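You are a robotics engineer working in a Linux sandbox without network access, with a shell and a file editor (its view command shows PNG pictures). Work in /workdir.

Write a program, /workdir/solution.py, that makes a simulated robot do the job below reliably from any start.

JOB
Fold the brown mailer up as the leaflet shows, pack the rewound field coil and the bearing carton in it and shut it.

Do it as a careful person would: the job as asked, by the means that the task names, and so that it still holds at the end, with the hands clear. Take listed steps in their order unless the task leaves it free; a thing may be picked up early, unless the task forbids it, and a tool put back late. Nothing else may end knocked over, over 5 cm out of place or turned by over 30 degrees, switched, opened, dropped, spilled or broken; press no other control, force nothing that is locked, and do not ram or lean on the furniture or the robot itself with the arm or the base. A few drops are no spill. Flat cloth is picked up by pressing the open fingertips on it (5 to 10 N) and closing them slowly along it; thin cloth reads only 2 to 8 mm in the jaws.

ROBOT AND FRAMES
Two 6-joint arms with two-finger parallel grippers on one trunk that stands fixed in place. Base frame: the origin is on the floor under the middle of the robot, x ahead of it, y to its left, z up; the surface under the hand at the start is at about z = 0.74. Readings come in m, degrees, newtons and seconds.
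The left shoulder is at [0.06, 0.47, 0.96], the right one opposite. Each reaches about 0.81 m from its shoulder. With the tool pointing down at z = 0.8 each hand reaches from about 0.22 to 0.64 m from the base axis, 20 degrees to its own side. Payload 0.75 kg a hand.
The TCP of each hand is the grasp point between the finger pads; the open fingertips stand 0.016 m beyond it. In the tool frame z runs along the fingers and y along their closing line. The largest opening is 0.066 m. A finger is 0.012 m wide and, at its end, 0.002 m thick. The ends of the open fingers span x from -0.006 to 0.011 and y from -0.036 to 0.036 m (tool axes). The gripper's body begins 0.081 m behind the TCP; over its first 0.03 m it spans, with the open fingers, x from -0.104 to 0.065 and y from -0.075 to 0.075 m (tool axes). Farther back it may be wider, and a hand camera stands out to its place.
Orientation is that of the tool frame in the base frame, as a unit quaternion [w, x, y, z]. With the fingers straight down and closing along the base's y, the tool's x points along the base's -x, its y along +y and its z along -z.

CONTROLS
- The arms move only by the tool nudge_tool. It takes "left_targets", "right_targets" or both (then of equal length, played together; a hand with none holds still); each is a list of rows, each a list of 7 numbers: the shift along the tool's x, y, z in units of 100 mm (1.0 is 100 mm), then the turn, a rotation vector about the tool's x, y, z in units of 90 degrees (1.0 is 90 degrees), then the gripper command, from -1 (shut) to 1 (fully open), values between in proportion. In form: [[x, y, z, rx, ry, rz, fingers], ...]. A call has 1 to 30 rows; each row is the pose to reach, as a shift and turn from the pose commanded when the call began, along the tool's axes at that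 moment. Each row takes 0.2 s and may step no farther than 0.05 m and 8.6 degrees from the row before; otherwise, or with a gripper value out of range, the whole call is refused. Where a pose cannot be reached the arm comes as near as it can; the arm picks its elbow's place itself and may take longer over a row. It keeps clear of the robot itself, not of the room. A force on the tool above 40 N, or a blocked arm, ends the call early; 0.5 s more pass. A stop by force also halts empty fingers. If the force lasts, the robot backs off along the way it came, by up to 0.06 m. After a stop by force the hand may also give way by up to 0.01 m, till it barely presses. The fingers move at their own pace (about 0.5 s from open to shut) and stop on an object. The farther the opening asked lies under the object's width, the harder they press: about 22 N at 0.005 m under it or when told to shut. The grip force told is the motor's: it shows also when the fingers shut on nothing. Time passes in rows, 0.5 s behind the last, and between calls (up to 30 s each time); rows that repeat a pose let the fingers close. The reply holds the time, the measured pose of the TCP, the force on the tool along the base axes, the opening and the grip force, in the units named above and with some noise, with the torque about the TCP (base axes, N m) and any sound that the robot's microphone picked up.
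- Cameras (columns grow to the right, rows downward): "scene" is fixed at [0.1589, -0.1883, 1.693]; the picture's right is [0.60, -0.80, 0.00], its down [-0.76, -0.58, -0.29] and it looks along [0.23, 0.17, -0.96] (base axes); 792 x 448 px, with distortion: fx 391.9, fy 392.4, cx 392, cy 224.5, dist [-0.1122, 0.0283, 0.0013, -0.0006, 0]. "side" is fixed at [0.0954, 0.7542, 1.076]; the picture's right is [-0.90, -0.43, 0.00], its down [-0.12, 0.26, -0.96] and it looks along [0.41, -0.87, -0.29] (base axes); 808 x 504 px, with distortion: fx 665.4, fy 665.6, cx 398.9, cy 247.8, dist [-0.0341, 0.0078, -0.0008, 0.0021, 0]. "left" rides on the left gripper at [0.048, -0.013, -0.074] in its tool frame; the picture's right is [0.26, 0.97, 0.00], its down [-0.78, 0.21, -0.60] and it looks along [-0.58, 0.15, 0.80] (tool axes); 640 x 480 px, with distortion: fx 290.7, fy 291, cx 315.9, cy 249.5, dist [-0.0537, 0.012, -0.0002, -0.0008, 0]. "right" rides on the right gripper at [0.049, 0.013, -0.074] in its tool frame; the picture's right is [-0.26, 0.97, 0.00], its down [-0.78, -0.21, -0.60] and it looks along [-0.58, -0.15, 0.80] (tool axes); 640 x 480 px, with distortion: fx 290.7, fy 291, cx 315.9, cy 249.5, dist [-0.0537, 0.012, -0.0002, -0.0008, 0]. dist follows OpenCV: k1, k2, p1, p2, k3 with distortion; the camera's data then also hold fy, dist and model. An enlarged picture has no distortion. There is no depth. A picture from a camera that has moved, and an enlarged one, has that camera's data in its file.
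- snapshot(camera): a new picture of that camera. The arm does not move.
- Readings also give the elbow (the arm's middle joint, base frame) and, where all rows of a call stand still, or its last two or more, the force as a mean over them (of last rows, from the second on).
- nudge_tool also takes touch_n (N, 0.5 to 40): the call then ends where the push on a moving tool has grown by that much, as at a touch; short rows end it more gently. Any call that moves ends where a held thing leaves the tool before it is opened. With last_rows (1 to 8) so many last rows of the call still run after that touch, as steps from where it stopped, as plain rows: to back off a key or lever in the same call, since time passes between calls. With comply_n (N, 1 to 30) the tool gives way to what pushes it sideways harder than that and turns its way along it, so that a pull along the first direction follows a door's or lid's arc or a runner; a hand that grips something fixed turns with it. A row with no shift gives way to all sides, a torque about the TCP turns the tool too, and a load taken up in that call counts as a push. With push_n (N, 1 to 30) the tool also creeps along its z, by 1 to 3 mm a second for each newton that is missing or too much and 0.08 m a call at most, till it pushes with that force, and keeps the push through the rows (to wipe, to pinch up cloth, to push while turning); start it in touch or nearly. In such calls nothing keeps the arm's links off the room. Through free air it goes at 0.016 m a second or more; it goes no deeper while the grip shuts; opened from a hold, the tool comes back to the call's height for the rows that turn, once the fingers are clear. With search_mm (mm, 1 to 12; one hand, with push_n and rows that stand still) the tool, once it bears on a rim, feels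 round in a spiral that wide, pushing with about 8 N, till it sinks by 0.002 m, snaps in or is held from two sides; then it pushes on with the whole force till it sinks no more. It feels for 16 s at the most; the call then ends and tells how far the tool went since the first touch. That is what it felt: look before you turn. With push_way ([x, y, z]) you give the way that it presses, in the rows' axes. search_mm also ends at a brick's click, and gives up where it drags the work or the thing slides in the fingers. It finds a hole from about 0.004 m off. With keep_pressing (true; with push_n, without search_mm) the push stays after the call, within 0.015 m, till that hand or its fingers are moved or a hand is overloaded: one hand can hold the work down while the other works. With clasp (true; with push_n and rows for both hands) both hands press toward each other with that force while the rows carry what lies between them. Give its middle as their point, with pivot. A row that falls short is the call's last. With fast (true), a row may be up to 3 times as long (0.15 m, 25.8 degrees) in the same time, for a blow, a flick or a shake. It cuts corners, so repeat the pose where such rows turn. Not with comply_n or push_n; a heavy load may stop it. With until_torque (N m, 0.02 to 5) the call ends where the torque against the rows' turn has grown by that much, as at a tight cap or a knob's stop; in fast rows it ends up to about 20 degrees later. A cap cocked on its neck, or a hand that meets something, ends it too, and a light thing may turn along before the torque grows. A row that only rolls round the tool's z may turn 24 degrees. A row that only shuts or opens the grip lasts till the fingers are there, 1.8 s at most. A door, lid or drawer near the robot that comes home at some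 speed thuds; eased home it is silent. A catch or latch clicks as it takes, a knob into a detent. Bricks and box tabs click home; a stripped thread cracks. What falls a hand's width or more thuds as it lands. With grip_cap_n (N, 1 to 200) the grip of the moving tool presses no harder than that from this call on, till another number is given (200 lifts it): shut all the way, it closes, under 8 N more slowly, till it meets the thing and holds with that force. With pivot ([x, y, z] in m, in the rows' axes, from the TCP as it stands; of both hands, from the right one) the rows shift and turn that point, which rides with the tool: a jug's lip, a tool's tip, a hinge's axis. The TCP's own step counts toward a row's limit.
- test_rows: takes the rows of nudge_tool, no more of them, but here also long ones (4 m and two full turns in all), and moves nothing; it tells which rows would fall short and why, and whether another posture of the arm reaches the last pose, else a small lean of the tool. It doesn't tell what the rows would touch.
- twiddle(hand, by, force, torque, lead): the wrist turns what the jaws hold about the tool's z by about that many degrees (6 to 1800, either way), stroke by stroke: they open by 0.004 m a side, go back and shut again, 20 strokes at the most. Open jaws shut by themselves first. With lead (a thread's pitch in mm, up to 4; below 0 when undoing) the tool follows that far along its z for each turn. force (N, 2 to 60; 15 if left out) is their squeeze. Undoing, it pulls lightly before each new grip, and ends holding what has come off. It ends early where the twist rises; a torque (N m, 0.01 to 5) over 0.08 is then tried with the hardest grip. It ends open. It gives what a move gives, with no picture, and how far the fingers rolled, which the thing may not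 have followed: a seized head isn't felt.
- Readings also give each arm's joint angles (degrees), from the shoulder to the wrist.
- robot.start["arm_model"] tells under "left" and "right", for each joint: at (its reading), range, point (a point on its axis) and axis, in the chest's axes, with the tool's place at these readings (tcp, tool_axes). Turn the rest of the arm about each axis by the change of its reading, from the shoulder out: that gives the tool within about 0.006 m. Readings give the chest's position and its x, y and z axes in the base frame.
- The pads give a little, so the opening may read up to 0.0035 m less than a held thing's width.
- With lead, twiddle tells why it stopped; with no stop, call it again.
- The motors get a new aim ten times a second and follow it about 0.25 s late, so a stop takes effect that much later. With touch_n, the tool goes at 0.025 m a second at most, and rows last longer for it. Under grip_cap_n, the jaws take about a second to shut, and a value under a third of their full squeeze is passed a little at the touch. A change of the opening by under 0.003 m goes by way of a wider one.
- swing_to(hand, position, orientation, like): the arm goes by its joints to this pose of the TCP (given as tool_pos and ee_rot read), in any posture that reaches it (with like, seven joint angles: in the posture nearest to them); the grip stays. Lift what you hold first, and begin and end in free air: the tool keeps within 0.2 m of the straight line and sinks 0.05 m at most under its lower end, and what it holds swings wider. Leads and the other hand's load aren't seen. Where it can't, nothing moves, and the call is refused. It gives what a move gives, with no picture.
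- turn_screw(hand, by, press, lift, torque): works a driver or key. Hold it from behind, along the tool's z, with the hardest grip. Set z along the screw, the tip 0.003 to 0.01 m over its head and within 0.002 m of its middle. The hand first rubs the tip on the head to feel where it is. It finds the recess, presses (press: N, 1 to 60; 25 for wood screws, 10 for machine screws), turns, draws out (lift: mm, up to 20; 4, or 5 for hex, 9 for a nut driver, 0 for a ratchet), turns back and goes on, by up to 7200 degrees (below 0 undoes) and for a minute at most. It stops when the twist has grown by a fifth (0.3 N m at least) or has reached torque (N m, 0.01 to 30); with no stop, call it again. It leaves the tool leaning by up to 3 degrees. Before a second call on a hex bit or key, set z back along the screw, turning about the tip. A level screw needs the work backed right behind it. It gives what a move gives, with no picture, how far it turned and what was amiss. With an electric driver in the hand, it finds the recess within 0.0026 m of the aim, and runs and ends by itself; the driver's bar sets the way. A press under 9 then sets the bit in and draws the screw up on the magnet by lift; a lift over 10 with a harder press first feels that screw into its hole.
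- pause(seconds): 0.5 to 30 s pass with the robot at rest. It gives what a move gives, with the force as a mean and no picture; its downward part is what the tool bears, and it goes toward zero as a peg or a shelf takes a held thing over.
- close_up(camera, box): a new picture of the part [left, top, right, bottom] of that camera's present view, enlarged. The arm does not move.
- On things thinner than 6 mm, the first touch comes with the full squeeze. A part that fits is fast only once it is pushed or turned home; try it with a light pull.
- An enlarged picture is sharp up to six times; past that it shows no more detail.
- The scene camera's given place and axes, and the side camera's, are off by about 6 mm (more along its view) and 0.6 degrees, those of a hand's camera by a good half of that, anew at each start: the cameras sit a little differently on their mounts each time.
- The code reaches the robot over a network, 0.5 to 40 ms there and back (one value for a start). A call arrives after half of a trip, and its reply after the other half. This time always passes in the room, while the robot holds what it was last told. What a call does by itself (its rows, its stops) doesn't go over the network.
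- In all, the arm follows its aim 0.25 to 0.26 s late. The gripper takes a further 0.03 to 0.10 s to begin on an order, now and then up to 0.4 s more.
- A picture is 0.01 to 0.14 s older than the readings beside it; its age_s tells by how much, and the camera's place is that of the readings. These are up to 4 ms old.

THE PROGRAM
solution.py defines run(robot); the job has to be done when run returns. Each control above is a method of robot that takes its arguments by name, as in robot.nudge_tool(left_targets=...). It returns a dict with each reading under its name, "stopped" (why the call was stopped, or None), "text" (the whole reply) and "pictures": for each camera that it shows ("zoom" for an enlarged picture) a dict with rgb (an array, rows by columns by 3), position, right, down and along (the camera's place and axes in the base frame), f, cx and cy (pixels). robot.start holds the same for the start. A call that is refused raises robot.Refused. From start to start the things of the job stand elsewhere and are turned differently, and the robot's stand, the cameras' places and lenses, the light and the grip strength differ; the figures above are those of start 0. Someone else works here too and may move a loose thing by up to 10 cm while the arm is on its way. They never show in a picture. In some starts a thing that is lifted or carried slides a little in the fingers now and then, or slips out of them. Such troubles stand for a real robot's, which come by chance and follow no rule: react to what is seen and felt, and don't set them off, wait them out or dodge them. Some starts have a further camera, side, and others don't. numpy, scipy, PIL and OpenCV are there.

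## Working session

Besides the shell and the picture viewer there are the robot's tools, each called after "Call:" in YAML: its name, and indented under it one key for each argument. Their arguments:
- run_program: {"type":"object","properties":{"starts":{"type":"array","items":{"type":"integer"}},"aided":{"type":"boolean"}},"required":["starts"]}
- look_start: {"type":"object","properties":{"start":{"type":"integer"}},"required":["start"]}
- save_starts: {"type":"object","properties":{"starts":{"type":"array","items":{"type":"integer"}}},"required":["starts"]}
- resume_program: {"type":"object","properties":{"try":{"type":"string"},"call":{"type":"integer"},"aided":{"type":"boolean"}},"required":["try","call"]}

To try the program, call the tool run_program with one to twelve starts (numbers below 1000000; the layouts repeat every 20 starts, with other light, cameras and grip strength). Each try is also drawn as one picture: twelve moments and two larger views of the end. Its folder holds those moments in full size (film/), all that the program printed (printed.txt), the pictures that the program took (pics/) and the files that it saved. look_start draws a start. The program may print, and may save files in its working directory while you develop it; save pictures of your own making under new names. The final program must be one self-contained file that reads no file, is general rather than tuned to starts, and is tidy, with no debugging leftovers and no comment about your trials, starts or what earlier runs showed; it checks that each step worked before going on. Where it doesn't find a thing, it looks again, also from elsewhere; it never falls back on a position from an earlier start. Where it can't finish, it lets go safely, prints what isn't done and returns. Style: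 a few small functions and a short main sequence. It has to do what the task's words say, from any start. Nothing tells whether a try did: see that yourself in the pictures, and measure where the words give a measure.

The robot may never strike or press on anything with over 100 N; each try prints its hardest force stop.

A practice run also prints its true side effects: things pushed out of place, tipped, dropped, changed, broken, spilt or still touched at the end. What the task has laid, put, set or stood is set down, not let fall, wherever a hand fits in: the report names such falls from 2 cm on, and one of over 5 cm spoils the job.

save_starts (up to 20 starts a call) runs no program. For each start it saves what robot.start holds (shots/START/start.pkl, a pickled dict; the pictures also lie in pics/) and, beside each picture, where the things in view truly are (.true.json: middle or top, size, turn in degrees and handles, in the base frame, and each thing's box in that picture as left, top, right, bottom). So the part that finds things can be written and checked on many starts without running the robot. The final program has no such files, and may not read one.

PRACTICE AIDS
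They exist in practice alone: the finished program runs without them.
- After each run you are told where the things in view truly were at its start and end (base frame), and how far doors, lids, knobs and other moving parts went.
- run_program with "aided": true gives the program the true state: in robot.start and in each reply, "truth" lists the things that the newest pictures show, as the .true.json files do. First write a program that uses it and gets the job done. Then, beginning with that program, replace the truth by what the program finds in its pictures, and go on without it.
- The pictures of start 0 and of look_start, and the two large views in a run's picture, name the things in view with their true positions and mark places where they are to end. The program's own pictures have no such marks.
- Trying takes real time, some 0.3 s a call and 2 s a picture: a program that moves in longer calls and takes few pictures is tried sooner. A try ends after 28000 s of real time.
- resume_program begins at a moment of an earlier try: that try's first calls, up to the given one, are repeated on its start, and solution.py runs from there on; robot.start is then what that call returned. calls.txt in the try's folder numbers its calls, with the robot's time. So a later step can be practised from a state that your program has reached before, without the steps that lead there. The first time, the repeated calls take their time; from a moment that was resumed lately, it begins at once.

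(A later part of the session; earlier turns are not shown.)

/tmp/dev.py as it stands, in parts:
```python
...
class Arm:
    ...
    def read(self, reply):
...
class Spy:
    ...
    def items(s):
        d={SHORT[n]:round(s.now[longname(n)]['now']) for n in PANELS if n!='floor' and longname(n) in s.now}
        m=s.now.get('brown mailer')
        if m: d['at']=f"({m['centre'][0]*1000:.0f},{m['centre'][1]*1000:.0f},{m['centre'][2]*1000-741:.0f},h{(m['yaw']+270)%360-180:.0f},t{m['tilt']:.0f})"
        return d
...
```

View /workdir/tmp/a.png

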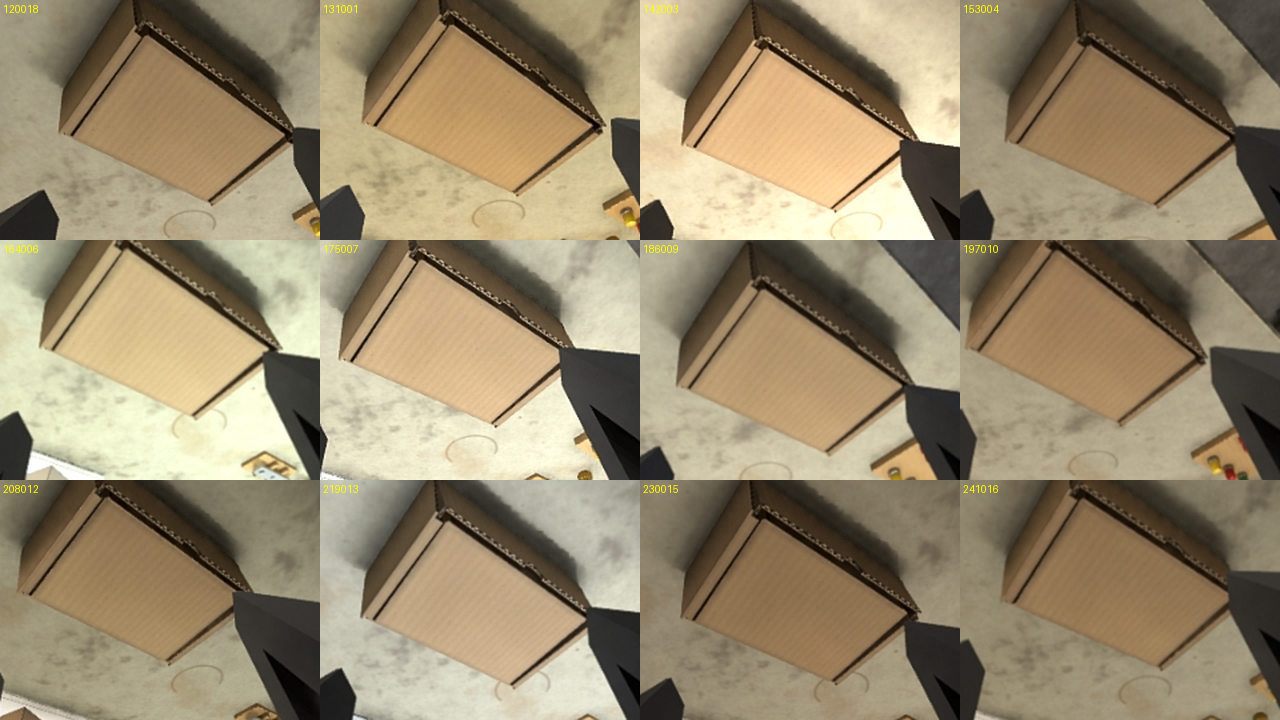

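```bash
cd /workdir && export OMP_NUM_THREADS=1 OPENBLAS_NUM_THREADS=1 && python3 - <<'E'
import glob,re
for d in sorted(glob.glob('runs/05[67]_*')):
    try: T=open(d+'/lines.txt').read().split('\n')
    except Exception: continue
    st={}
    for l in T:
        if '|' in l: st.update(re.findall(r'(\w+)=(-?\d+)',l.split('|')[1]))
    print(d[5:],' '.join(f'{k}={v}' for k,v in st.items()))
E
cat src/e_close.py
```

```text
056_start14660 lt=33 F=87 lfe=89 rfe=90 lw=1 B=75 L=0 rw=1 lo=51 lbe=87 rbe=83 li=74 ro=1 rt=1 ri=1
056_start15782 F=83 lfe=90 rfe=90 lo=90 lw=91 rw=89 lt=84 B=89 L=93 lbe=90 rbe=90 li=95 ro=90 rt=82 ri=97 T=86
056_start16904 F=84 lfe=90 rfe=90 lw=95 rw=89 lo=90 B=89 L=94 lbe=90 rbe=90 ro=90 rt=87 ri=92 lt=92 li=87 T=86
056_start18029 F=84 lfe=90 rfe=90 lw=91 B=90 L=92 rw=90 lo=90 ro=90 lbe=90 rbe=90 rt=85 lt=86 li=93 ri=94 T=87
057_start14660 F=83 lfe=90 rfe=90 lw=93 B=91 L=91 rw=97 lo=90 lt=82 ro=90 lbe=90 rbe=90 li=98 rt=80 ri=99 T=88
057_start19141 lt=82 F=84 lfe=90 rfe=90 lw=90 B=91 L=92 rw=97 lo=90 lbe=90 rbe=90 ro=90 rt=86 li=97 ri=94 T=88
057_start20265 F=84 lfe=90 rfe=90 lw=93 rw=97 lo=90 B=91 L=91 lbe=90 rbe=90 ro=90 rt=85 lt=81 li=98 ri=94 T=88
057_start21388 F=84 lfe=90 rfe=90 lw=91 rw=98 lo=90 lt=86 B=91 L=91 lbe=90 rbe=90 ro=90 rt=81 li=93 ri=98 T=88
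057_start22509 F=85 lfe=90 rfe=90 lw=91 B=91 L=92 rw=96 lo=90 ro=90 lbe=90 rbe=90 rt=87 lt=93 li=86 ri=92 T=88
057_start23633 F=84 lfe=90 rfe=90 lw=92 B=91 L=91 rw=98 lo=90 ro=90 lbe=90 rbe=90 rt=82 lt=87 li=92 ri=98 T=88
057_start24756 lt=81 F=84 lfe=90 rfe=90 lw=95 rw=98 lo=90 B=91 L=91 lbe=90 rbe=90 ro=90 rt=87 li=98 ri=92 T=88
057_start25879 F=83 lfe=90 rfe=90 lw=91 L=91 rw=96 lo=90 lt=82 B=91 ro=90 lbe=90 rbe=90 rt=80 li=97 ri=99 T=88


def grasp(arm, box, thing):
    """The pose that takes a thing across its width, with the hand clear of all else and its body over the table's middle."""
    others = np.vstack([carried(stacked(box), RIM_PANEL, RIM), *[other.corners() for other in box.things if other is not thing]])
    found = []
    for bearing in thing.yaw + np.arange(0, 360, 360 / thing.sides):
        R = about(Z, bearing) @ about(Y, -16) @ np.diag([1, -1, -1])
        pose = Pose(thing.place + 5 * Z - R @ TIP, R, OPEN)
        body = pose.place + np.array([(-104, 0, -130), (65, 0, -60), (0, 76, -80), (0, -76, -80)]) @ R.T
        x, y, z = ((others - pose.place) @ R).T
        met = np.where(z < -55, (abs(x + 20) < 90) & (abs(y) < 82), (abs(x) < 18 - z / 4) & (abs(y) < 46 - z / 2.5))
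        with suppress(Trouble):
            twist = abs(arm.joints(raised(pose, 40), np.eye(6)[4] * 999)[5])
            found.append((max(abs(body[:, 0] - 420).max(), 150) + 30 * met.sum() + 200 * (twist > rad(165)), bearing, pose))
    if not found:
        raise Trouble(f"the {thing.name} is out of reach")
    return min(found)[-1]


def raised(pose, height):
    return pose._replace(place=pose.place + height * Z)


def pick(rig, box, arm, thing):
    """Close in on a thing, looking at it on the way, and lift it."""
    rig.swing({arm: raised(grasp(arm, box, thing), 120)})
    spot(rig, thing, arm)
    there, before = grasp(arm, box, thing), thing.place
    rig.swing({arm: raised(there, 80)})
    rig.reach(arm, raised(there, 40), raised(there, 24), within=1.5)
    spot(rig, thing, arm)
    if np.linalg.norm(thing.place - before) > 7:
        raise Trouble(f"the {thing.name} has moved")
    there = there._replace(place=there.place + thing.place - before)
    rig.move(arm, raised(there, 22), there, step=12)
    rig.jaws(arm, 0)
    rig.move(arm, raised(there, 90)._replace(grip=0), step=25)


def pack(rig, box, thing):
    """Carry a thing from the table to a free place in the mailer, and set it down there."""
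    if thing.place is None:
        seek(rig, thing)
    if box.holds(thing):
        return
    arm = rig.right
    v = 28 if any(box.holds(other) and box.local(arm, other.place - box.origin)[1] < 0 for other in box.things) else -28

    def at(height, aside=0, grip=0):
        return box.pose(arm, (8, v + aside, CARD + 5 + 3 * (v < 0) + height), 0, 7 * (v < 0), 16, grip)
    pick(rig, box, arm, thing)
    approach(rig, box, arm, at(95, 270 - v))
    if arm.opening > 12:
        rig.reach(arm, at(85), within=2.5)
    if arm.opening > 12:
        rig.move(arm, at(10), at(-1), step=15)
        loose = min(arm.opening + 8, OPEN)
        rig.jaws(arm, loose)
        rig.move(arm, at(30, grip=loose), at(100, grip=loose), step=30)
    rig.move(arm, at(130, 150 - v, arm.grip))
    retire(rig, arm)


def hold_front(rig, box, arm):
    """Pin the mailer down by its front wall, with the hand's body clear of the tuck and the wing."""
    v, lean = (18, 12) if box.fold(arm, "wing") > 30 else (56, 25)
    bear_down(rig, arm, pinch_front(rig, box, arm, v, 270, lean))


def crease_tuck(rig, box, arm, holder):
    """Take the tuck by its edge and bend it, only so far that it will still press on the front wall."""
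    def at(tuck, grip=0, away=(0, 0, 0)):
        place, _ = box.spot(arm, (260, 66, 1.5), {"tuck": tuck})
        return box.pose(arm, place + away, 180, 90, box.folds["back"] + box.folds["lid"] + tuck, grip, skew=20)
    start = box.folds["tuck"]
    box.expect(tuck=56)
    hold_front(rig, box, holder)
    rig.swing({arm: at(start, 50, (0, 110, 0))}, [arm])
    rig.reach(arm, at(start, 50, (0, 40, 0)), at(start, 50), within=2.5)
    rig.jaws(arm, 0)
    rig.move(arm, *map(at, np.linspace(start, 118, 9)), *map(at, np.linspace(104, 60, 4)))
    rig.jaws(arm, 40)
    rig.move(arm, at(60, 40, (0, 110, 0)))
    let_go(rig, holder)
    retire(rig, arm, holder)


def fold_wing(rig, box, arm, holder):
    """Sweep a wing round with one finger and squeeze it on the lid, so that it springs back to square."""
    start = box.fold(arm, "wing")

    def at(wing, push=1, away=(0, 0, 0), slack=0):
        yielded, overlap = np.interp(wing - start, [0, 15, 45, 95], [0, 1, 1, 0]), np.interp(wing, [90, 115], [18, 14])
        folds = {"back": box.folds["back"] + 2 * yielded, "lid": box.folds["lid"] + 5 * yielded}
        edge, inward = box.spot(arm, (181, 136, 0), folds | {"wing": wing})
        _, face = box.spot(arm, (181, 136, 0), folds | {"wing": max(wing, 45)})
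        grip = min(80 * cos(wing / 2) + np.interp(wing, [90, 115], [14, 5]) + slack, OPEN)
        force = push * inward * moment(100, wing, start) / 40 * np.interp(wing, [45, 95, 115], [.6, 1, 0])
        return box.pose(arm, edge - overlap * np.cross(face, Z) - slack * X / 2 + away, 90, 75, sum(folds.values()) - 90, grip, -1,
                        force, yaw=np.interp(wing, [40, 105, 180], [20, -35, 0]))
    box.expect(arm, wing=97)
    hold_front(rig, box, holder)
    rig.swing({arm: at(start, 0, (20, 70, 20), 10)}, [arm])
    rig.move(arm, at(start, 0, (18, 30, 0), 10), at(start, 0, (12, 0, 0), 10), free=True)
    for part in np.array_split(np.linspace(start, 170, 20), 7):
        rig.move(arm, *map(at, part))
    rig.move(arm, at(170, 0, (0, 0, 1.5), -12), at(170, 0, slack=-12))
    if arm is rig.right:  # folded a little farther, this wing leaves room for a finger behind the tuck
        rig.wait(1.5)
    rig.move(arm, *[at(a, 0, slack=10) for a in np.linspace(160, 90, 7)], at(90, 0, (0, 110, 30), 10))
    let_go(rig, holder)
    retire(rig, arm, holder)


def on_lid(box, arm, lid, press=2, away=(0, 0, 0)):
    place, inward = box.spot(arm, (178, 0, 0), {"back": 90, "lid": lid})
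    return box.pose(arm, place + away, 90, 12, force=press * (inward - Z) / 2)


def lead_tuck(rig, box):
    """One hand takes the tuck by its edge and leads it in behind the front wall, while the other holds the lid down."""
    left, right, (back, lid0, tuck0) = rig.left, rig.right, (box.folds[part] for part in ("back", "lid", "tuck"))

    def on_tuck(lid, tuck, grip=0, aside=0, force=(0, 0, 0)):
        folds = {"back": min(back + abs(lid - lid0) / 2, 90), "lid": lid, "tuck": tuck}
        place, _ = box.spot(right, (270, 69.5 + aside, 1.5), folds)
        return box.pose(right, place, 180, 90, sum(folds.values()), grip, force=force, skew=-22)

    def both(*stages):
        rig.steer({right: [on_tuck(lid, tuck, force=np.array([1.8, 0, .8]) * (tuck - 65) / 50) for lid, tuck in stages],
                   left: [on_lid(box, left, lid + (tuck - 65) / 20, 1 + (tuck - 65) / 16) for lid, tuck in stages]}, step=20)
    approach(rig, box, right, on_tuck(lid0, tuck0, 36, 120), flipped=True)
    rig.reach(right, on_tuck(lid0, tuck0, 36, 45), on_tuck(lid0, tuck0, 36), within=2)
    rig.jaws(right, 0)
    if right.opening < 1.5:
        raise Trouble("the fingers missed the tuck")
    rig.move(right, *[on_tuck(lid, tuck0, force=(-.5, 0, -2.5)) for lid in np.linspace(lid0, max(lid0, 25), 5)[1:]], step=8)
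    rig.steer({right: [on_tuck(lid, 64, force=(0, 0, -1.5)) for lid in np.linspace(max(lid0, 25), 50, 4)[1:]]})
    box.origin[:2] += (right.actual().place - right.aim().place)[:2]
    rig.swing({left: on_lid(box, left, 50, 0, (10, 80, 70))})
    rig.reach(left, on_lid(box, left, 50, 0, (8, 0, 35)), on_lid(box, left, 50, 0, (4, 0, 7)), within=2)
    rig.move(left, on_lid(box, left, 50), step=4)
    both(*[(50, tuck) for tuck in (73, 80, 87, 94)])
    both((50, 100), (51, 106), (52, 112))
    both((56, 112), (60, 112), (63, 110))
    rig.move(right, on_tuck(63, 102))
    rig.jaws(right, 8)
    rig.steer({left: [on_lid(box, left, 66)]})
    rig.move(right, on_tuck(63, 102, 8, 30), raised(on_tuck(63, 102, 8, 120), 40))


def shut_lid(rig, box):
    """Lead the tuck in, unless it is in already, and press the lid home."""
    arm, start = rig.left, box.folds["lid"]
    for side in rig.arms:
        box.expect(side, back=90, lid=91, tuck=88, wing=92)
    if start < 64:
        lead_tuck(rig, box)
    else:
        approach(rig, box, arm, on_lid(box, arm, start, 0, (10, 80, 70)))
        rig.reach(arm, on_lid(box, arm, start, 0, (4, 0, 20)), within=2)
    rig.steer({arm: [on_lid(box, arm, max(lid, start), 3) for lid in (75, 83)]}, step=4)
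    rig.move(arm, on_lid(box, arm, 92, 8), step=4)
    rig.wait(15)
    back_off(rig, arm, (0, 0, 8))
    back_off(rig, arm, (0, 0, 80))
    retire(rig, *rig.arms)
```

```bash
cd /workdir && grep -nE "print\(|open\(|truth|pickle|TODO|debug|import " solution.py; awk '{ if (length($0)>m) m=length($0) } END {print m}' solution.py; python3 -m pyflakes solution.py 2>&1 | head; head -22 solution.py; cmp solution.py old/solution_066.py && echo same
```

```text
6:from collections import namedtuple
7:from contextlib import suppress
8:from functools import cached_property
10:import cv2
11:import numpy as np
12:from scipy.ndimage import map_coordinates
13:from scipy.optimize import least_squares
14:from scipy.spatial.transform import Rotation
1511:        print(f"Given up: {trouble}. Not done: {', '.join(name for name, *_ in to_do)}.")
138
python3.13: No module named pyflakes
"""Fold the brown mailer, pack the field coil and the bearing carton in it, and shut it.

Lengths are in mm. The mailer's frame has its origin under the middle of the floor panel, u toward
the lid, v to the left and z up. Moves are written for the left hand and mirrored for the right.
"""
from collections import namedtuple
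from contextlib import suppress
from functools import cached_property

import cv2
import numpy as np
from scipy.ndimage import map_coordinates
from scipy.optimize import least_squares
from scipy.spatial.transform import Rotation

rad = np.radians
X, Y, Z = np.eye(3)


class Trouble(Exception):
    """A step that could not be done."""

same
```

Call:
run_program:
  starts: [302200,313302,324405,335508,346611,357714,368817,379919,407838,418963,529101,640277]
  aided: false

```text
start 302200: the program ran to its end; ended at 1048 s after 579 calls; force stops 0; side effects: none; picture: runs/067_start302200/film.png
truly, at the start (base frame, m): brown mailer middle [0.349, 0.038, 0.741], turned -70.0 degrees; rewound field coil middle [0.471, -0.202, 0.748], turned -18.0 degrees; brown mailer inside top [0.353, 0.039, 0.743], turned -70.0 degrees; bearing carton middle [0.356, -0.248, 0.748], turned -115.0 degrees; brown mailer left back ear middle [0.391, 0.176, 0.741], turned to 0.0 degrees (shut 90.0, open 0.0); brown mailer back wall middle [0.432, 0.068, 0.741], turned to -0.0 degrees (shut 90.0, open 0.0); brown mailer left outer wall middle [0.306, 0.155, 0.741], turned to -0.0 degrees (shut 90.0, open 0.0); brown mailer left lid wing middle [0.477, 0.197, 0.741], turned to 0.0 degrees (shut 90.0, open 0.0); brown mailer lid middle [0.513, 0.098, 0.741], turned to -0.0 degrees (shut 90.0, open 0.0); brown mailer left wall top middle [0.294, 0.188, 0.741], turned to 0.0 degrees (shut 90.0, open 0.0); brown mailer left inner wall middle [0.282, 0.22, 0.741], turned to 0.0 degrees (shut 90.0, open 0.0); brown mailer left front ear middle [0.228, 0.115, 0.741], turned to -0.0 degrees (shut 90.0, open 0.0); brown mailer front wall middle [0.267, 0.007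, 0.741], turned to 0.0 degrees (shut 90.0, open 0.0); brown mailer right back ear middle [0.47, -0.04, 0.741], turned to 0.0 degrees (shut 90.0, open 0.0); brown mailer tuck flap middle [0.59, 0.127, 0.741], turned to -0.0 degrees (shut 90.0, open 0.0); brown mailer right lid wing middle [0.55, 0.0, 0.741], turned to 0.0 degrees (shut 90.0, open 0.0)
truly, at the end (base frame, m): brown mailer middle [0.35, 0.037, 0.741], turned -85.0 degrees; rewound field coil middle [0.359, 0.074, 0.751], turned 1.0 degrees; brown mailer inside top [0.354, 0.037, 0.743], turned -85.0 degrees; bearing carton middle [0.359, 0.008, 0.751], turned -176.0 degrees; yellow pilot lamp middle [0.37, 0.351, 0.763], turned -90.0 degrees; red link plug middle [0.31, 0.349, 0.762], turned -90.0 degrees; brown mailer left wall top middle [0.342, 0.127, 0.805], turned to 81.1 degrees (shut 90.0, open 0.0); red pilot lamp middle [0.37, 0.395, 0.763], turned -90.0 degrees; blue link plug middle [0.31, 0.395, 0.762], turned -90.0 degrees; brown mailer left outer wall middle [0.341, 0.13, 0.773], turned to 89.6 degrees (shut 90.0, open 0.0); brown mailer left back ear middle [0.372, 0.129, 0.771], turned to 89.5 degrees (shut 90.0, open 0.0); brown mailer left inner wall middle [0.342, 0.123, 0.775], turned to 98.2 degrees (shut 90.0, open 0.0); brown mailer left lid wing middle [0.343, 0.118, 0.779], turned to 90.1 degrees (shut 90.0, open 0.0); brown mailer left front ear middle [0.307, 0.123, 0.774], turned to 89.5 degrees (shut 90.0, open 0.0); lamp block middle [0.34, 0.395, 0.747], turned -90.0 degrees; brown mailer right wall top middle [0.358, -0.053, 0.805], turned to 85.6 degrees (shut 90.0, open 0.0)
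truly, parts that move: brown mailer left back ear turns from 90 (shut) to 0 (open) degrees: 0 at the start, -28 to 147.7 on the way, 89.5 at the end; brown mailer back wall turns from 90 (shut) to 0 (open) degrees: -0 at the start, -0.1 to 134.7 on the way, 91.1 at the end; brown mailer left outer wall turns from 90 (shut) to 0 (open) degrees: -0 at the start, -0 to 90.5 on the way, 89.6 at the end; brown mailer left lid wing turns from 90 (shut) to 0 (open) degrees: 0 at the start, 0 to 172 on the way, 90.1 at the end; brown mailer lid turns from 90 (shut) to 0 (open) degrees: -0 at the start, -3.4 to 91.3 on the way, 91.3 at the end; brown mailer left wall top turns from 90 (shut) to 0 (open) degrees: 0 at the start, -0.5 to 99.1 on the way, 81.1 at the end; brown mailer left inner wall turns from 90 (shut) to 0 (open) degrees: 0 at the start, 0 to 109.9 on the way, 98.2 at the end; brown mailer left front ear turns from 90 (shut) to 0 (open) degrees: -0 at the start, -26.5 to 150 on the way, 89.5 at the end

start 313302: the program ran to its end; ended at 1037 s after 595 calls; force stops 0; side effects: none; picture: runs/067_start313302/film.png
truly, at the start (base frame, m): brown mailer middle [0.35, 0.012, 0.741], turned -71.0 degrees; rewound field coil middle [0.318, -0.228, 0.748], turned -27.0 degrees; brown mailer inside top [0.353, 0.013, 0.743], turned -71.0 degrees; bearing carton middle [0.516, -0.27, 0.748], turned 117.0 degrees; brown mailer back wall middle [0.433, 0.04, 0.741], turned to -0.0 degrees (shut 90.0, open 0.0); brown mailer front wall middle [0.266, -0.016, 0.741], turned to 0.0 degrees (shut 90.0, open 0.0); brown mailer left outer wall middle [0.309, 0.13, 0.741], turned to -0.0 degrees (shut 90.0, open 0.0); brown mailer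 left back ear middle [0.395, 0.149, 0.741], turned to 0.0 degrees (shut 90.0, open 0.0); brown mailer left front ear middle [0.231, 0.093, 0.741], turned to -0.0 degrees (shut 90.0, open 0.0); brown mailer left wall top middle [0.298, 0.163, 0.741], turned to 0.0 degrees (shut 90.0, open 0.0); brown mailer right outer wall middle [0.39, -0.106, 0.741], turned to -0.0 degrees (shut 90.0, open 0.0); brown mailer right back ear middle [0.468, -0.069, 0.741], turned to 0.0 degrees (shut 90.0, open 0.0); brown mailer left inner wall middle [0.287, 0.196, 0.741], turned to 0.0 degrees (shut 90.0, open 0.0); brown mailer right front ear middle [0.304, -0.125, 0.741], turned to -0.0 degrees (shut 90.0, open 0.0); brown mailer lid middle [0.515, 0.068, 0.741], turned to -0.0 degrees (shut 90.0, open 0.0); brown mailer right wall top middle [0.401, -0.139, 0.741], turned to 0.0 degrees (shut 90.0, open 0.0)
truly, at the end (base frame, m): brown mailer middle [0.343, 0.047, 0.741], turned -85.0 degrees; rewound field coil middle [0.347, 0.08, 0.751], turned -175.0 degrees; brown mailer inside top [0.347, 0.047, 0.743], turned -85.0 degrees; bearing carton middle [0.354, 0.02, 0.751], turned -175.0 degrees; red link plug middle [0.31, 0.349, 0.762], turned -90.0 degrees; yellow pilot lamp middle [0.37, 0.351, 0.763], turned -90.0 degrees; brown mailer left wall top middle [0.335, 0.137, 0.804], turned to 92.5 degrees (shut 90.0, open 0.0); brown mailer left outer wall middle [0.335, 0.14, 0.773], turned to 89.6 degrees (shut 90.0, open 0.0); blue link plug middle [0.31, 0.395, 0.762], turned -90.0 degrees; red pilot lamp middle [0.37, 0.395, 0.763], turned -90.0 degrees; brown mailer left back ear middle [0.366, 0.139, 0.771], turned to 89.5 degrees (shut 90.0, open 0.0); brown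 mailer left lid wing middle [0.337, 0.128, 0.779], turned to 91.5 degrees (shut 90.0, open 0.0); brown mailer left inner wall middle [0.335, 0.133, 0.773], turned to 86.8 degrees (shut 90.0, open 0.0); brown mailer left front ear middle [0.301, 0.134, 0.774], turned to 89.5 degrees (shut 90.0, open 0.0); lamp block middle [0.34, 0.395, 0.747], turned -90.0 degrees; brown mailer right wall top middle [0.35, -0.043, 0.805], turned to 82.9 degrees (shut 90.0, open 0.0)
truly, parts that move: brown mailer back wall turns from 90 (shut) to 0 (open) degrees: -0 at the start, -0.1 to 134.3 on the way, 91.1 at the end; brown mailer front wall turns from 90 (shut) to 0 (open) degrees: 0 at the start, 0 to 145.9 on the way, 84.5 at the end; brown mailer left outer wall turns from 90 (shut) to 0 (open) degrees: -0 at the start, -0 to 91 on the way, 89.6 at the end; brown mailer left back ear turns from 90 (shut) to 0 (open) degrees: 0 at the start, -35.4 to 150.7 on the way, 89.5 at the end; brown mailer left front ear turns from 90 (shut) to 0 (open) degrees: -0 at the start, -26.2 to 147.5 on the way, 89.5 at the end; brown mailer left wall top turns from 90 (shut) to 0 (open) degrees: 0 at the start, -0.5 to 99.5 on the way, 92.5 at the end; brown mailer right outer wall turns from 90 (shut) to 0 (open) degrees: -0 at the start, -0 to 90.4 on the way, 89.6 at the end; brown mailer right back ear turns from 90 (shut) to 0 (open) degrees: 0 at the start, -35.4 to 146.4 on the way, 89.5 at the end

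start 324405: the program ran to its end; ended at 1033 s after 570 calls; force stops 0; side effects: none; picture: runs/067_start324405/film.png
truly, at the start (base frame, m): brown mailer middle [0.261, 0.075, 0.741], turned -74.0 degrees; rewound field coil middle [0.477, -0.209, 0.748], turned -117.0 degrees; brown mailer inside top [0.265, 0.076, 0.743], turned -74.0 degrees; bearing carton middle [0.218, -0.255, 0.748], turned 61.0 degrees; brown mailer right inner wall middle [0.313, -0.112, 0.741], turned to 0.0 degrees (shut 90.0, open 0.0); brown mailer right wall top middle [0.304, -0.079, 0.741], turned to 0.0 degrees (shut 90.0, open 0.0); brown mailer right outer wall middle [0.295, -0.045, 0.741], turned to -0.0 degrees (shut 90.0, open 0.0); brown mailer right back ear middle [0.375, -0.012, 0.741], turned to 0.0 degrees (shut 90.0, open 0.0); brown mailer back wall middle [0.346, 0.099, 0.741], turned to -0.0 degrees (shut 90.0, open 0.0); brown mailer right front ear middle [0.208, -0.059, 0.741], turned to -0.0 degrees (shut 90.0, open 0.0); brown mailer front wall middle [0.176, 0.051, 0.741], turned to 0.0 degrees (shut 90.0, open 0.0); brown mailer right lid wing middle [0.458, 0.021, 0.741], turned to 0.0 degrees (shut 90.0, open 0.0); brown mailer left outer wall middle [0.227, 0.195, 0.741], turned to -0.0 degrees (shut 90.0, open 0.0); brown mailer left back ear middle [0.313, 0.209, 0.741], turned to 0.0 degrees (shut 90.0, open 0.0); brown mailer lid middle [0.429, 0.122, 0.741], turned to -0.0 degrees (shut 90.0, open 0.0); brown mailer left front ear middle [0.146, 0.162, 0.741], turned to -0.0 degrees (shut 90.0, open 0.0)
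truly, at the end (base frame, m): brown mailer middle [0.361, 0.043, 0.741], turned -87.0 degrees; rewound field coil middle [0.371, 0.078, 0.751], turned 179.0 degrees; brown mailer inside top [0.365, 0.044, 0.743], turned -87.0 degrees; bearing carton middle [0.37, 0.016, 0.751], turned -92.0 degrees; yellow pilot lamp middle [0.32, 0.351, 0.763], turned -90.0 degrees; brown mailer left wall top middle [0.357, 0.134, 0.805], turned to 86.7 degrees (shut 90.0, open 0.0); brown mailer left outer wall middle [0.357, 0.137, 0.773], turned to 89.6 degrees (shut 90.0, open 0.0); red link plug middle [0.26, 0.349, 0.762], turned -90.0 degrees; red pilot lamp middle [0.32, 0.395, 0.763], turned -90.0 degrees; brown mailer left inner wall middle [0.357, 0.13, 0.774], turned to 92.6 degrees (shut 90.0, open 0.0); brown mailer left back ear middle [0.388, 0.135, 0.771], turned to 89.5 degrees (shut 90.0, open 0.0); brown mailer left lid wing middle [0.358, 0.124, 0.779], turned to 94.3 degrees (shut 90.0, open 0.0); brown mailer left front ear middle [0.322, 0.132, 0.774], turned to 89.5 degrees (shut 90.0, open 0.0); brown mailer right wall top middle [0.365, -0.047, 0.805], turned to 83.6 degrees (shut 90.0, open 0.0); blue link plug middle [0.26, 0.395, 0.762], turned -90.0 degrees; lamp block middle [0.29, 0.395, 0.747], turned -90.0 degrees
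truly, parts that move: brown mailer right inner wall turns from 90 (shut) to 0 (open) degrees: 0 at the start, -0.1 to 107.4 on the way, 95.7 at the end; brown mailer right wall top turns from 90 (shut) to 0 (open) degrees: 0 at the start, 0 to 98.8 on the way, 83.6 at the end; brown mailer right outer wall turns from 90 (shut) to 0 (open) degrees: -0 at the start, -0 to 90.4 on the way, 89.6 at the end; brown mailer right back ear turns from 90 (shut) to 0 (open) degrees: 0 at the start, -36.7 to 148.7 on the way, 89.5 at the end; brown mailer back wall turns from 90 (shut) to 0 (open) degrees: -0 at the start, -0 to 134.3 on the way, 91.2 at the end; brown mailer right front ear turns from 90 (shut) to 0 (open) degrees: -0 at the start, -21.8 to 146.1 on the way, 89.5 at the end; brown mailer front wall turns from 90 (shut) to 0 (open) degrees: 0 at the start, 0 to 144.3 on the way, 83.7 at the end; brown mailer right lid wing turns from 90 (shut) to 0 (open) degrees: 0 at the start, 0 to 172 on the way, 98.6 at the end

start 335508: the program ran to its end; ended at 1006 s after 552 calls; force stops 0; side effects: none; picture: runs/067_start335508/film.png
truly, at the start (base frame, m): brown mailer middle [0.327, -0.017, 0.741], turned -86.0 degrees; rewound field coil middle [0.544, -0.228, 0.748], turned -84.0 degrees; brown mailer inside top [0.331, -0.016, 0.743], turned -86.0 degrees; bearing carton middle [0.383, -0.321, 0.748], turned 1.0 degrees; brown mailer front wall middle [0.239, -0.022, 0.741], turned to -0.0 degrees (shut 90.0, open 0.0); brown mailer left front ear middle [0.232, 0.092, 0.741], turned to -0.0 degrees (shut 90.0, open 0.0); brown mailer left outer wall middle [0.318, 0.108, 0.741], turned to -0.0 degrees (shut 90.0, open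 0.0); brown mailer right inner wall middle [0.34, -0.21, 0.741], turned to 0.0 degrees (shut 90.0, open 0.0); brown mailer back wall middle [0.415, -0.011, 0.741], turned to -0.0 degrees (shut 90.0, open 0.0); brown mailer left wall top middle [0.316, 0.143, 0.741], turned to 0.0 degrees (shut 90.0, open 0.0); brown mailer left back ear middle [0.405, 0.104, 0.741], turned to 0.0 degrees (shut 90.0, open 0.0); brown mailer right front ear middle [0.248, -0.137, 0.741], turned to -0.0 degrees (shut 90.0, open 0.0); brown mailer right outer wall middle [0.335, -0.141, 0.741], turned to -0.0 degrees (shut 90.0, open 0.0); brown mailer left inner wall middle [0.314, 0.177, 0.741], turned to 0.0 degrees (shut 90.0, open 0.0); brown mailer right wall top middle [0.338, -0.176, 0.741], turned to 0.0 degrees (shut 90.0, open 0.0); brown mailer right back ear middle [0.421, -0.125, 0.741], turned to 0.0 degrees (shut 90.0, open 0.0)
truly, at the end (base frame, m): brown mailer middle [0.354, 0.045, 0.741], turned -85.0 degrees; rewound field coil middle [0.365, 0.077, 0.751], turned 6.0 degrees; brown mailer inside top [0.358, 0.045, 0.743], turned -85.0 degrees; bearing carton middle [0.368, 0.019, 0.751], turned -85.0 degrees; red link plug middle [0.36, 0.299, 0.762], turned -90.0 degrees; blue link plug middle [0.36, 0.345, 0.762], turned -90.0 degrees; yellow pilot lamp middle [0.42, 0.301, 0.763], turned -90.0 degrees; brown mailer left wall top middle [0.347, 0.135, 0.805], turned to 80.4 degrees (shut 90.0, open 0.0); red pilot lamp middle [0.42, 0.345, 0.763], turned -90.0 degrees; lamp block middle [0.39, 0.345, 0.747], turned -90.0 degrees; brown mailer left outer wall middle [0.347, 0.138, 0.773], turned to 89.6 degrees (shut 90.0, open 0.0); yellow link plug middle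 [0.36, 0.391, 0.762], turned -90.0 degrees; brown mailer left back ear middle [0.378, 0.137, 0.771], turned to 89.5 degrees (shut 90.0, open 0.0); brown mailer left inner wall middle [0.347, 0.131, 0.775], turned to 98.8 degrees (shut 90.0, open 0.0); brown mailer left lid wing middle [0.348, 0.126, 0.779], turned to 91.3 degrees (shut 90.0, open 0.0); brown mailer left front ear middle [0.312, 0.132, 0.774], turned to 89.5 degrees (shut 90.0, open 0.0)
truly, parts that move: brown mailer front wall turns from 90 (shut) to 0 (open) degrees: -0 at the start, -0 to 144.1 on the way, 83.6 at the end; brown mailer left front ear turns from 90 (shut) to 0 (open) degrees: -0 at the start, -21.3 to 148.9 on the way, 89.5 at the end; brown mailer left outer wall turns from 90 (shut) to 0 (open) degrees: -0 at the start, -0 to 90.4 on the way, 89.6 at the end; brown mailer right inner wall turns from 90 (shut) to 0 (open) degrees: 0 at the start, 0 to 107 on the way, 93.2 at the end; brown mailer back wall turns from 90 (shut) to 0 (open) degrees: -0 at the start, -0 to 142 on the way, 91.2 at the end; brown mailer left wall top turns from 90 (shut) to 0 (open) degrees: 0 at the start, -0.5 to 99.5 on the way, 80.4 at the end; brown mailer left back ear turns from 90 (shut) to 0 (open) degrees: 0 at the start, -40.3 to 149 on the way, 89.5 at the end; brown mailer right front ear turns from 90 (shut) to 0 (open) degrees: -0 at the start, -21.3 to 149.4 on the way, 89.7 at the end

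start 346611: the program ran to its end; ended at 1025 s after 567 calls; force stops 0; side effects: none; picture: runs/067_start346611/film.png
truly, at the start (base frame, m): brown mailer middle [0.326, 0.068, 0.741], turned -72.0 degrees; rewound field coil middle [0.378, -0.264, 0.748], turned 74.0 degrees; brown mailer inside top [0.33, 0.069, 0.743], turned -72.0 degrees; bearing carton middle [0.498, -0.265, 0.748], turned -146.0 degrees; brown mailer right inner wall middle [0.385, -0.117, 0.741], turned to 0.0 degrees (shut 90.0, open 0.0); brown mailer right wall top middle [0.375, -0.084, 0.741], turned to 0.0 degrees (shut 90.0, open 0.0); brown mailer right outer wall middle [0.364, -0.051, 0.741], turned to -0.0 degrees (shut 90.0, open 0.0); brown mailer right front ear middle [0.279, -0.068, 0.741], turned to -0.0 degrees (shut 90.0, open 0.0); brown mailer front wall middle [0.243, 0.041, 0.741], turned to 0.0 degrees (shut 90.0, open 0.0); brown mailer left front ear middle [0.209, 0.151, 0.741], turned to -0.0 degrees (shut 90.0, open 0.0); brown mailer left outer wall middle [0.288, 0.187, 0.741], turned to -0.0 degrees (shut 90.0, open 0.0); brown mailer right back ear middle [0.444, -0.015, 0.741], turned to 0.0 degrees (shut 90.0, open 0.0); brown mailer back wall middle [0.41, 0.095, 0.741], turned to -0.0 degrees (shut 90.0, open 0.0); brown mailer left wall top middle [0.277, 0.22, 0.741], turned to 0.0 degrees (shut 90.0, open 0.0); brown mailer left back ear middle [0.374, 0.204, 0.741], turned to 0.0 degrees (shut 90.0, open 0.0); brown mailer left inner wall middle [0.267, 0.253, 0.741], turned to 0.0 degrees (shut 90.0, open 0.0)
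truly, at the end (base frame, m): brown mailer middle [0.347, 0.038, 0.741], turned -85.0 degrees; rewound field coil middle [0.352, 0.074, 0.751], turned -177.0 degrees; brown mailer inside top [0.351, 0.039, 0.743], turned -85.0 degrees; bearing carton middle [0.358, 0.009, 0.751], turned -176.0 degrees; yellow pilot lamp middle [0.37, 0.351, 0.763], turned -90.0 degrees; red link plug middle [0.31, 0.349, 0.762], turned -90.0 degrees; brown mailer left wall top middle [0.338, 0.128, 0.804], turned to 92.5 degrees (shut 90.0, open 0.0); brown mailer left outer wall middle [0.338, 0.131, 0.773], turned to 89.6 degrees (shut 90.0, open 0.0); red pilot lamp middle [0.37, 0.395, 0.763], turned -90.0 degrees; brown mailer left back ear middle [0.369, 0.131, 0.771], turned to 89.5 degrees (shut 90.0, open 0.0); blue link plug middle [0.31, 0.395, 0.762], turned -90.0 degrees; brown mailer left lid wing middle [0.34, 0.119, 0.779], turned to 91.2 degrees (shut 90.0, open 0.0); brown mailer left inner wall middle [0.339, 0.124, 0.773], turned to 86.9 degrees (shut 90.0, open 0.0); brown mailer left front ear middle [0.304, 0.125, 0.774], turned to 89.5 degrees (shut 90.0, open 0.0); lamp block middle [0.34, 0.395, 0.747], turned -90.0 degrees; brown mailer right wall top middle [0.356, -0.052, 0.805], turned to 84.6 degrees (shut 90.0, open 0.0)
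truly, parts that move: brown mailer right inner wall turns from 90 (shut) to 0 (open) degrees: 0 at the start, 0 to 107.6 on the way, 94.7 at the end; brown mailer right wall top turns from 90 (shut) to 0 (open) degrees: 0 at the start, 0 to 98.9 on the way, 84.6 at the end; brown mailer right outer wall turns from 90 (shut) to 0 (open) degrees: -0 at the start, -0 to 90.4 on the way, 89.6 at the end; brown mailer right front ear turns from 90 (shut) to 0 (open) degrees: -0 at the start, -23.2 to 150.2 on the way, 89.5 at the end; brown mailer front wall turns from 90 (shut) to 0 (open) degrees: 0 at the start, 0 to 144.8 on the way, 84.5 at the end; brown mailer left front ear turns from 90 (shut) to 0 (open) degrees: -0 at the start, -23.2 to 148.9 on the way, 89.5 at the end; brown mailer left outer wall turns from 90 (shut) to 0 (open) degrees: -0 at the start, -0 to 90.8 on the way, 89.6 at the end; brown mailer right back ear turns from 90 (shut) to 0 (open) degrees: 0 at the start, -27.9 to 149.2 on the way, 89.5 at the end

start 357714: the program ran to its end; ended at 1053 s after 587 calls; force stops 0; side effects: none; picture: runs/067_start357714/film.png
truly, at the start (base frame, m): brown mailer middle [0.341, 0.061, 0.741], turned -69.0 degrees; rewound field coil middle [0.521, -0.225, 0.748], turned -3.0 degrees; brown mailer inside top [0.345, 0.062, 0.743], turned -69.0 degrees; bearing carton middle [0.347, -0.245, 0.748], turned -27.0 degrees; brown mailer right inner wall middle [0.411, -0.12, 0.741], turned to 0.0 degrees (shut 90.0, open 0.0); brown mailer back wall middle [0.423, 0.093, 0.741], turned to -0.0 degrees (shut 90.0, open 0.0); brown mailer right wall top middle [0.399, -0.088, 0.741], turned to 0.0 degrees (shut 90.0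, open 0.0); brown mailer front wall middle [0.259, 0.029, 0.741], turned to 0.0 degrees (shut 90.0, open 0.0); brown mailer right front ear middle [0.302, -0.078, 0.741], turned to -0.0 degrees (shut 90.0, open 0.0); brown mailer left outer wall middle [0.295, 0.177, 0.741], turned to -0.0 degrees (shut 90.0, open 0.0); brown mailer right outer wall middle [0.386, -0.056, 0.741], turned to -0.0 degrees (shut 90.0, open 0.0); brown mailer left back ear middle [0.38, 0.199, 0.741], turned to 0.0 degrees (shut 90.0, open 0.0); brown mailer left front ear middle [0.218, 0.136, 0.741], turned to -0.0 degrees (shut 90.0, open 0.0); brown mailer right back ear middle [0.463, -0.015, 0.741], turned to 0.0 degrees (shut 90.0, open 0.0); brown mailer left wall top middle [0.283, 0.21, 0.741], turned to 0.0 degrees (shut 90.0, open 0.0); brown mailer lid middle [0.503, 0.124, 0.741], turned to -0.0 degrees (shut 90.0, open 0.0)
truly, at the end (base frame, m): brown mailer middle [0.344, 0.042, 0.741], turned -84.0 degrees; rewound field coil middle [0.352, 0.077, 0.751], turned 7.0 degrees; brown mailer inside top [0.348, 0.042, 0.743], turned -84.0 degrees; bearing carton middle [0.358, 0.014, 0.751], turned -171.0 degrees; yellow pilot lamp middle [0.37, 0.351, 0.763], turned -90.0 degrees; red link plug middle [0.31, 0.349, 0.762], turned -90.0 degrees; brown mailer left wall top middle [0.335, 0.131, 0.804], turned to 92.7 degrees (shut 90.0, open 0.0); red pilot lamp middle [0.37, 0.395, 0.763], turned -90.0 degrees; blue link plug middle [0.31, 0.395, 0.762], turned -90.0 degrees; brown mailer left outer wall middle [0.335, 0.135, 0.773], turned to 89.6 degrees (shut 90.0, open 0.0); brown mailer left back ear middle [0.366, 0.134, 0.771], turned to 89.5 degrees (shut 90.0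, open 0.0); lamp block middle [0.34, 0.395, 0.747], turned -90.0 degrees; brown mailer left lid wing middle [0.337, 0.123, 0.779], turned to 89.7 degrees (shut 90.0, open 0.0); brown mailer left inner wall middle [0.336, 0.128, 0.773], turned to 86.6 degrees (shut 90.0, open 0.0); brown mailer left front ear middle [0.301, 0.128, 0.774], turned to 89.5 degrees (shut 90.0, open 0.0); brown mailer right wall top middle [0.353, -0.048, 0.805], turned to 84.7 degrees (shut 90.0, open 0.0)
truly, parts that move: brown mailer right inner wall turns from 90 (shut) to 0 (open) degrees: 0 at the start, -0.1 to 110 on the way, 94.6 at the end; brown mailer back wall turns from 90 (shut) to 0 (open) degrees: -0 at the start, -0 to 146 on the way, 91 at the end; brown mailer right wall top turns from 90 (shut) to 0 (open) degrees: 0 at the start, 0 to 99.5 on the way, 84.7 at the end; brown mailer front wall turns from 90 (shut) to 0 (open) degrees: 0 at the start, 0 to 147.2 on the way, 84.6 at the end; brown mailer right front ear turns from 90 (shut) to 0 (open) degrees: -0 at the start, -28.4 to 147.3 on the way, 89.5 at the end; brown mailer left outer wall turns from 90 (shut) to 0 (open) degrees: -0 at the start, -0 to 90.5 on the way, 89.6 at the end; brown mailer right outer wall turns from 90 (shut) to 0 (open) degrees: -0 at the start, -0 to 90.4 on the way, 89.6 at the end; brown mailer left back ear turns from 90 (shut) to 0 (open) degrees: 0 at the start, -23 to 147 on the way, 89.5 at the end

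start 368817: the program ran to its end; ended at 1051 s after 598 calls; force stops 0; side effects: none; picture: runs/067_start368817/film.png
truly, at the start (base frame, m): brown mailer middle [0.341, 0.041, 0.741], turned -99.0 degrees; rewound field coil middle [0.321, -0.257, 0.748], turned 3.0 degrees; brown mailer inside top [0.345, 0.04, 0.743], turned -99.0 degrees; bearing carton middle [0.431, -0.251, 0.748], turned 37.0 degrees; brown mailer right inner wall middle [0.312, -0.151, 0.741], turned to 0.0 degrees (shut 90.0, open 0.0); brown mailer right wall top middle [0.317, -0.117, 0.741], turned to 0.0 degrees (shut 90.0, open 0.0); brown mailer left outer wall middle [0.359, 0.164, 0.741], turned to -0.0 degrees (shut 90.0, open 0.0); brown mailer right back ear middle [0.409, -0.086, 0.741], turned to 0.0 degrees (shut 90.0, open 0.0); brown mailer right outer wall middle [0.322, -0.083, 0.741], turned to -0.0 degrees (shut 90.0, open 0.0); brown mailer front wall middle [0.254, 0.054, 0.741], turned to 0.0 degrees (shut 90.0, open 0.0); brown mailer back wall middle [0.428, 0.028, 0.741], turned to -0.0 degrees (shut 90.0, open 0.0); brown mailer left front ear middle [0.272, 0.167, 0.741], turned to -0.0 degrees (shut 90.0, open 0.0); brown mailer left back ear middle [0.443, 0.142, 0.741], turned to 0.0 degrees (shut 90.0, open 0.0); brown mailer left wall top middle [0.364, 0.199, 0.741], turned to 0.0 degrees (shut 90.0, open 0.0); brown mailer right lid wing middle [0.498, -0.089, 0.741], turned to 0.0 degrees (shut 90.0, open 0.0); brown mailer left inner wall middle [0.369, 0.233, 0.741], turned to 0.0 degrees (shut 90.0, open 0.0)
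truly, at the end (base frame, m): brown mailer middle [0.358, 0.038, 0.741], turned -91.0 degrees; rewound field coil middle [0.366, 0.073, 0.751], turned 180.0 degrees; brown mailer inside top [0.362, 0.038, 0.743], turned -91.0 degrees; bearing carton middle [0.364, 0.01, 0.751], turned -89.0 degrees; yellow pilot lamp middle [0.37, 0.351, 0.763], turned -90.0 degrees; red link plug middle [0.31, 0.349, 0.762], turned -90.0 degrees; brown mailer left wall top middle [0.359, 0.128, 0.805], turned to 80.9 degrees (shut 90.0, open 0.0); red pilot lamp middle [0.37, 0.395, 0.763], turned -90.0 degrees; brown mailer left outer wall middle [0.359, 0.132, 0.773], turned to 89.6 degrees (shut 90.0, open 0.0); blue link plug middle [0.31, 0.395, 0.762], turned -90.0 degrees; brown mailer left front ear middle [0.324, 0.129, 0.774], turned to 89.5 degrees (shut 90.0, open 0.0); brown mailer left inner wall middle [0.359, 0.124, 0.775], turned to 98.3 degrees (shut 90.0, open 0.0); brown mailer left lid wing middle [0.36, 0.12, 0.779], turned to 90.4 degrees (shut 90.0, open 0.0); brown mailer left back ear middle [0.39, 0.128, 0.771], turned to 89.5 degrees (shut 90.0, open 0.0); lamp block middle [0.34, 0.395, 0.747], turned -90.0 degrees; brown mailer right wall top middle [0.357, -0.052, 0.805], turned to 86.0 degrees (shut 90.0, open 0.0)
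truly, parts that move: brown mailer right inner wall turns from 90 (shut) to 0 (open) degrees: 0 at the start, -0.1 to 108.3 on the way, 93.4 at the end; brown mailer right wall top turns from 90 (shut) to 0 (open) degrees: 0 at the start, 0 to 99.7 on the way, 86 at the end; brown mailer left outer wall turns from 90 (shut) to 0 (open) degrees: -0 at the start, -0 to 90.5 on the way, 89.6 at the end; brown mailer right back ear turns from 90 (shut) to 0 (open) degrees: 0 at the start, -27.8 to 149 on the way, 89.5 at the end; brown mailer right outer wall turns from 90 (shut) to 0 (open) degrees: -0 at the start, -0 to 90.4 on the way, 89.6 at the end; brown mailer front wall turns from 90 (shut) to 0 (open) degrees: 0 at the start, 0 to 145.8 on the way, 83.5 at the end; brown mailer back wall turns from 90 (shut) to 0 (open) degrees: -0 at the start, -0.2 to 148.2 on the way, 91.2 at the end; brown mailer left front ear turns from 90 (shut) to 0 (open) degrees: -0 at the start, -26.1 to 148.3 on the way, 89.5 at the end

start 379919: the program ran to its end; ended at 994 s after 542 calls; force stops 0; side effects: none; picture: runs/067_start379919/film.png
truly, at the start (base frame, m): brown mailer middle [0.312, 0.057, 0.741], turned -112.0 degrees; rewound field coil middle [0.274, -0.252, 0.748], turned -120.0 degrees; brown mailer inside top [0.316, 0.056, 0.743], turned -112.0 degrees; bearing carton middle [0.387, -0.237, 0.748], turned -105.0 degrees; brown mailer back wall middle [0.394, 0.024, 0.741], turned to -0.0 degrees (shut 90.0, open 0.0); brown mailer left outer wall middle [0.359, 0.173, 0.741], turned to -0.0 degrees (shut 90.0, open 0.0); brown mailer left back ear middle [0.436, 0.131, 0.741], turned to 0.0 degrees (shut 90.0, open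 0.0); brown mailer front wall middle [0.231, 0.09, 0.741], turned to 0.0 degrees (shut 90.0, open 0.0); brown mailer left wall top middle [0.373, 0.205, 0.741], turned to 0.0 degrees (shut 90.0, open 0.0); brown mailer left front ear middle [0.275, 0.196, 0.741], turned to -0.0 degrees (shut 90.0, open 0.0); brown mailer lid middle [0.474, -0.009, 0.741], turned to -0.0 degrees (shut 90.0, open 0.0); brown mailer right outer wall middle [0.265, -0.059, 0.741], turned to -0.0 degrees (shut 90.0, open 0.0); brown mailer right back ear middle [0.349, -0.082, 0.741], turned to 0.0 degrees (shut 90.0, open 0.0); brown mailer left inner wall middle [0.386, 0.237, 0.741], turned to 0.0 degrees (shut 90.0, open 0.0); brown mailer left lid wing middle [0.514, 0.089, 0.741], turned to 0.0 degrees (shut 90.0, open 0.0); brown mailer right front ear middle [0.189, -0.017, 0.741], turned to -0.0 degrees (shut 90.0, open 0.0)
truly, at the end (base frame, m): brown mailer middle [0.353, 0.034, 0.741], turned -87.0 degrees; rewound field coil middle [0.359, 0.069, 0.751], turned 5.0 degrees; brown mailer inside top [0.357, 0.034, 0.743], turned -87.0 degrees; bearing carton middle [0.364, 0.005, 0.751], turned -175.0 degrees; yellow pilot lamp middle [0.37, 0.351, 0.763], turned -90.0 degrees; red link plug middle [0.31, 0.349, 0.762], turned -90.0 degrees; brown mailer left wall top middle [0.348, 0.124, 0.805], turned to 80.8 degrees (shut 90.0, open 0.0); red pilot lamp middle [0.37, 0.395, 0.763], turned -90.0 degrees; blue link plug middle [0.31, 0.395, 0.762], turned -90.0 degrees; brown mailer left outer wall middle [0.347, 0.127, 0.773], turned to 89.6 degrees (shut 90.0, open 0.0); brown mailer left inner wall middle [0.348, 0.12, 0.775], turned to 98.4 degrees (shut 90.0, open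 0.0); brown mailer left back ear middle [0.378, 0.125, 0.771], turned to 89.5 degrees (shut 90.0, open 0.0); brown mailer left lid wing middle [0.349, 0.115, 0.779], turned to 92.7 degrees (shut 90.0, open 0.0); brown mailer left front ear middle [0.313, 0.122, 0.774], turned to 89.5 degrees (shut 90.0, open 0.0); lamp block middle [0.34, 0.395, 0.747], turned -90.0 degrees; brown mailer right wall top middle [0.358, -0.056, 0.805], turned to 83.0 degrees (shut 90.0, open 0.0)
truly, parts that move: brown mailer back wall turns from 90 (shut) to 0 (open) degrees: -0 at the start, -0 to 148.1 on the way, 91.2 at the end; brown mailer left outer wall turns from 90 (shut) to 0 (open) degrees: -0 at the start, -0 to 90.5 on the way, 89.6 at the end; brown mailer left back ear turns from 90 (shut) to 0 (open) degrees: 0 at the start, -27.8 to 149.7 on the way, 89.5 at the end; brown mailer front wall turns from 90 (shut) to 0 (open) degrees: 0 at the start, 0 to 144.9 on the way, 83.4 at the end; brown mailer left wall top turns from 90 (shut) to 0 (open) degrees: 0 at the start, -0.3 to 99.5 on the way, 80.8 at the end; brown mailer left front ear turns from 90 (shut) to 0 (open) degrees: -0 at the start, -23.4 to 149.6 on the way, 89.5 at the end; brown mailer lid turns from 90 (shut) to 0 (open) degrees: -0 at the start, -2.5 to 91.2 on the way, 91.2 at the end; brown mailer right outer wall turns from 90 (shut) to 0 (open) degrees: -0 at the start, -0 to 90.4 on the way, 89.6 at the end

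start 407838: the program ran to its end; ended at 1002 s after 551 calls; force stops 0; side effects: none; picture: runs/067_start407838/film.png
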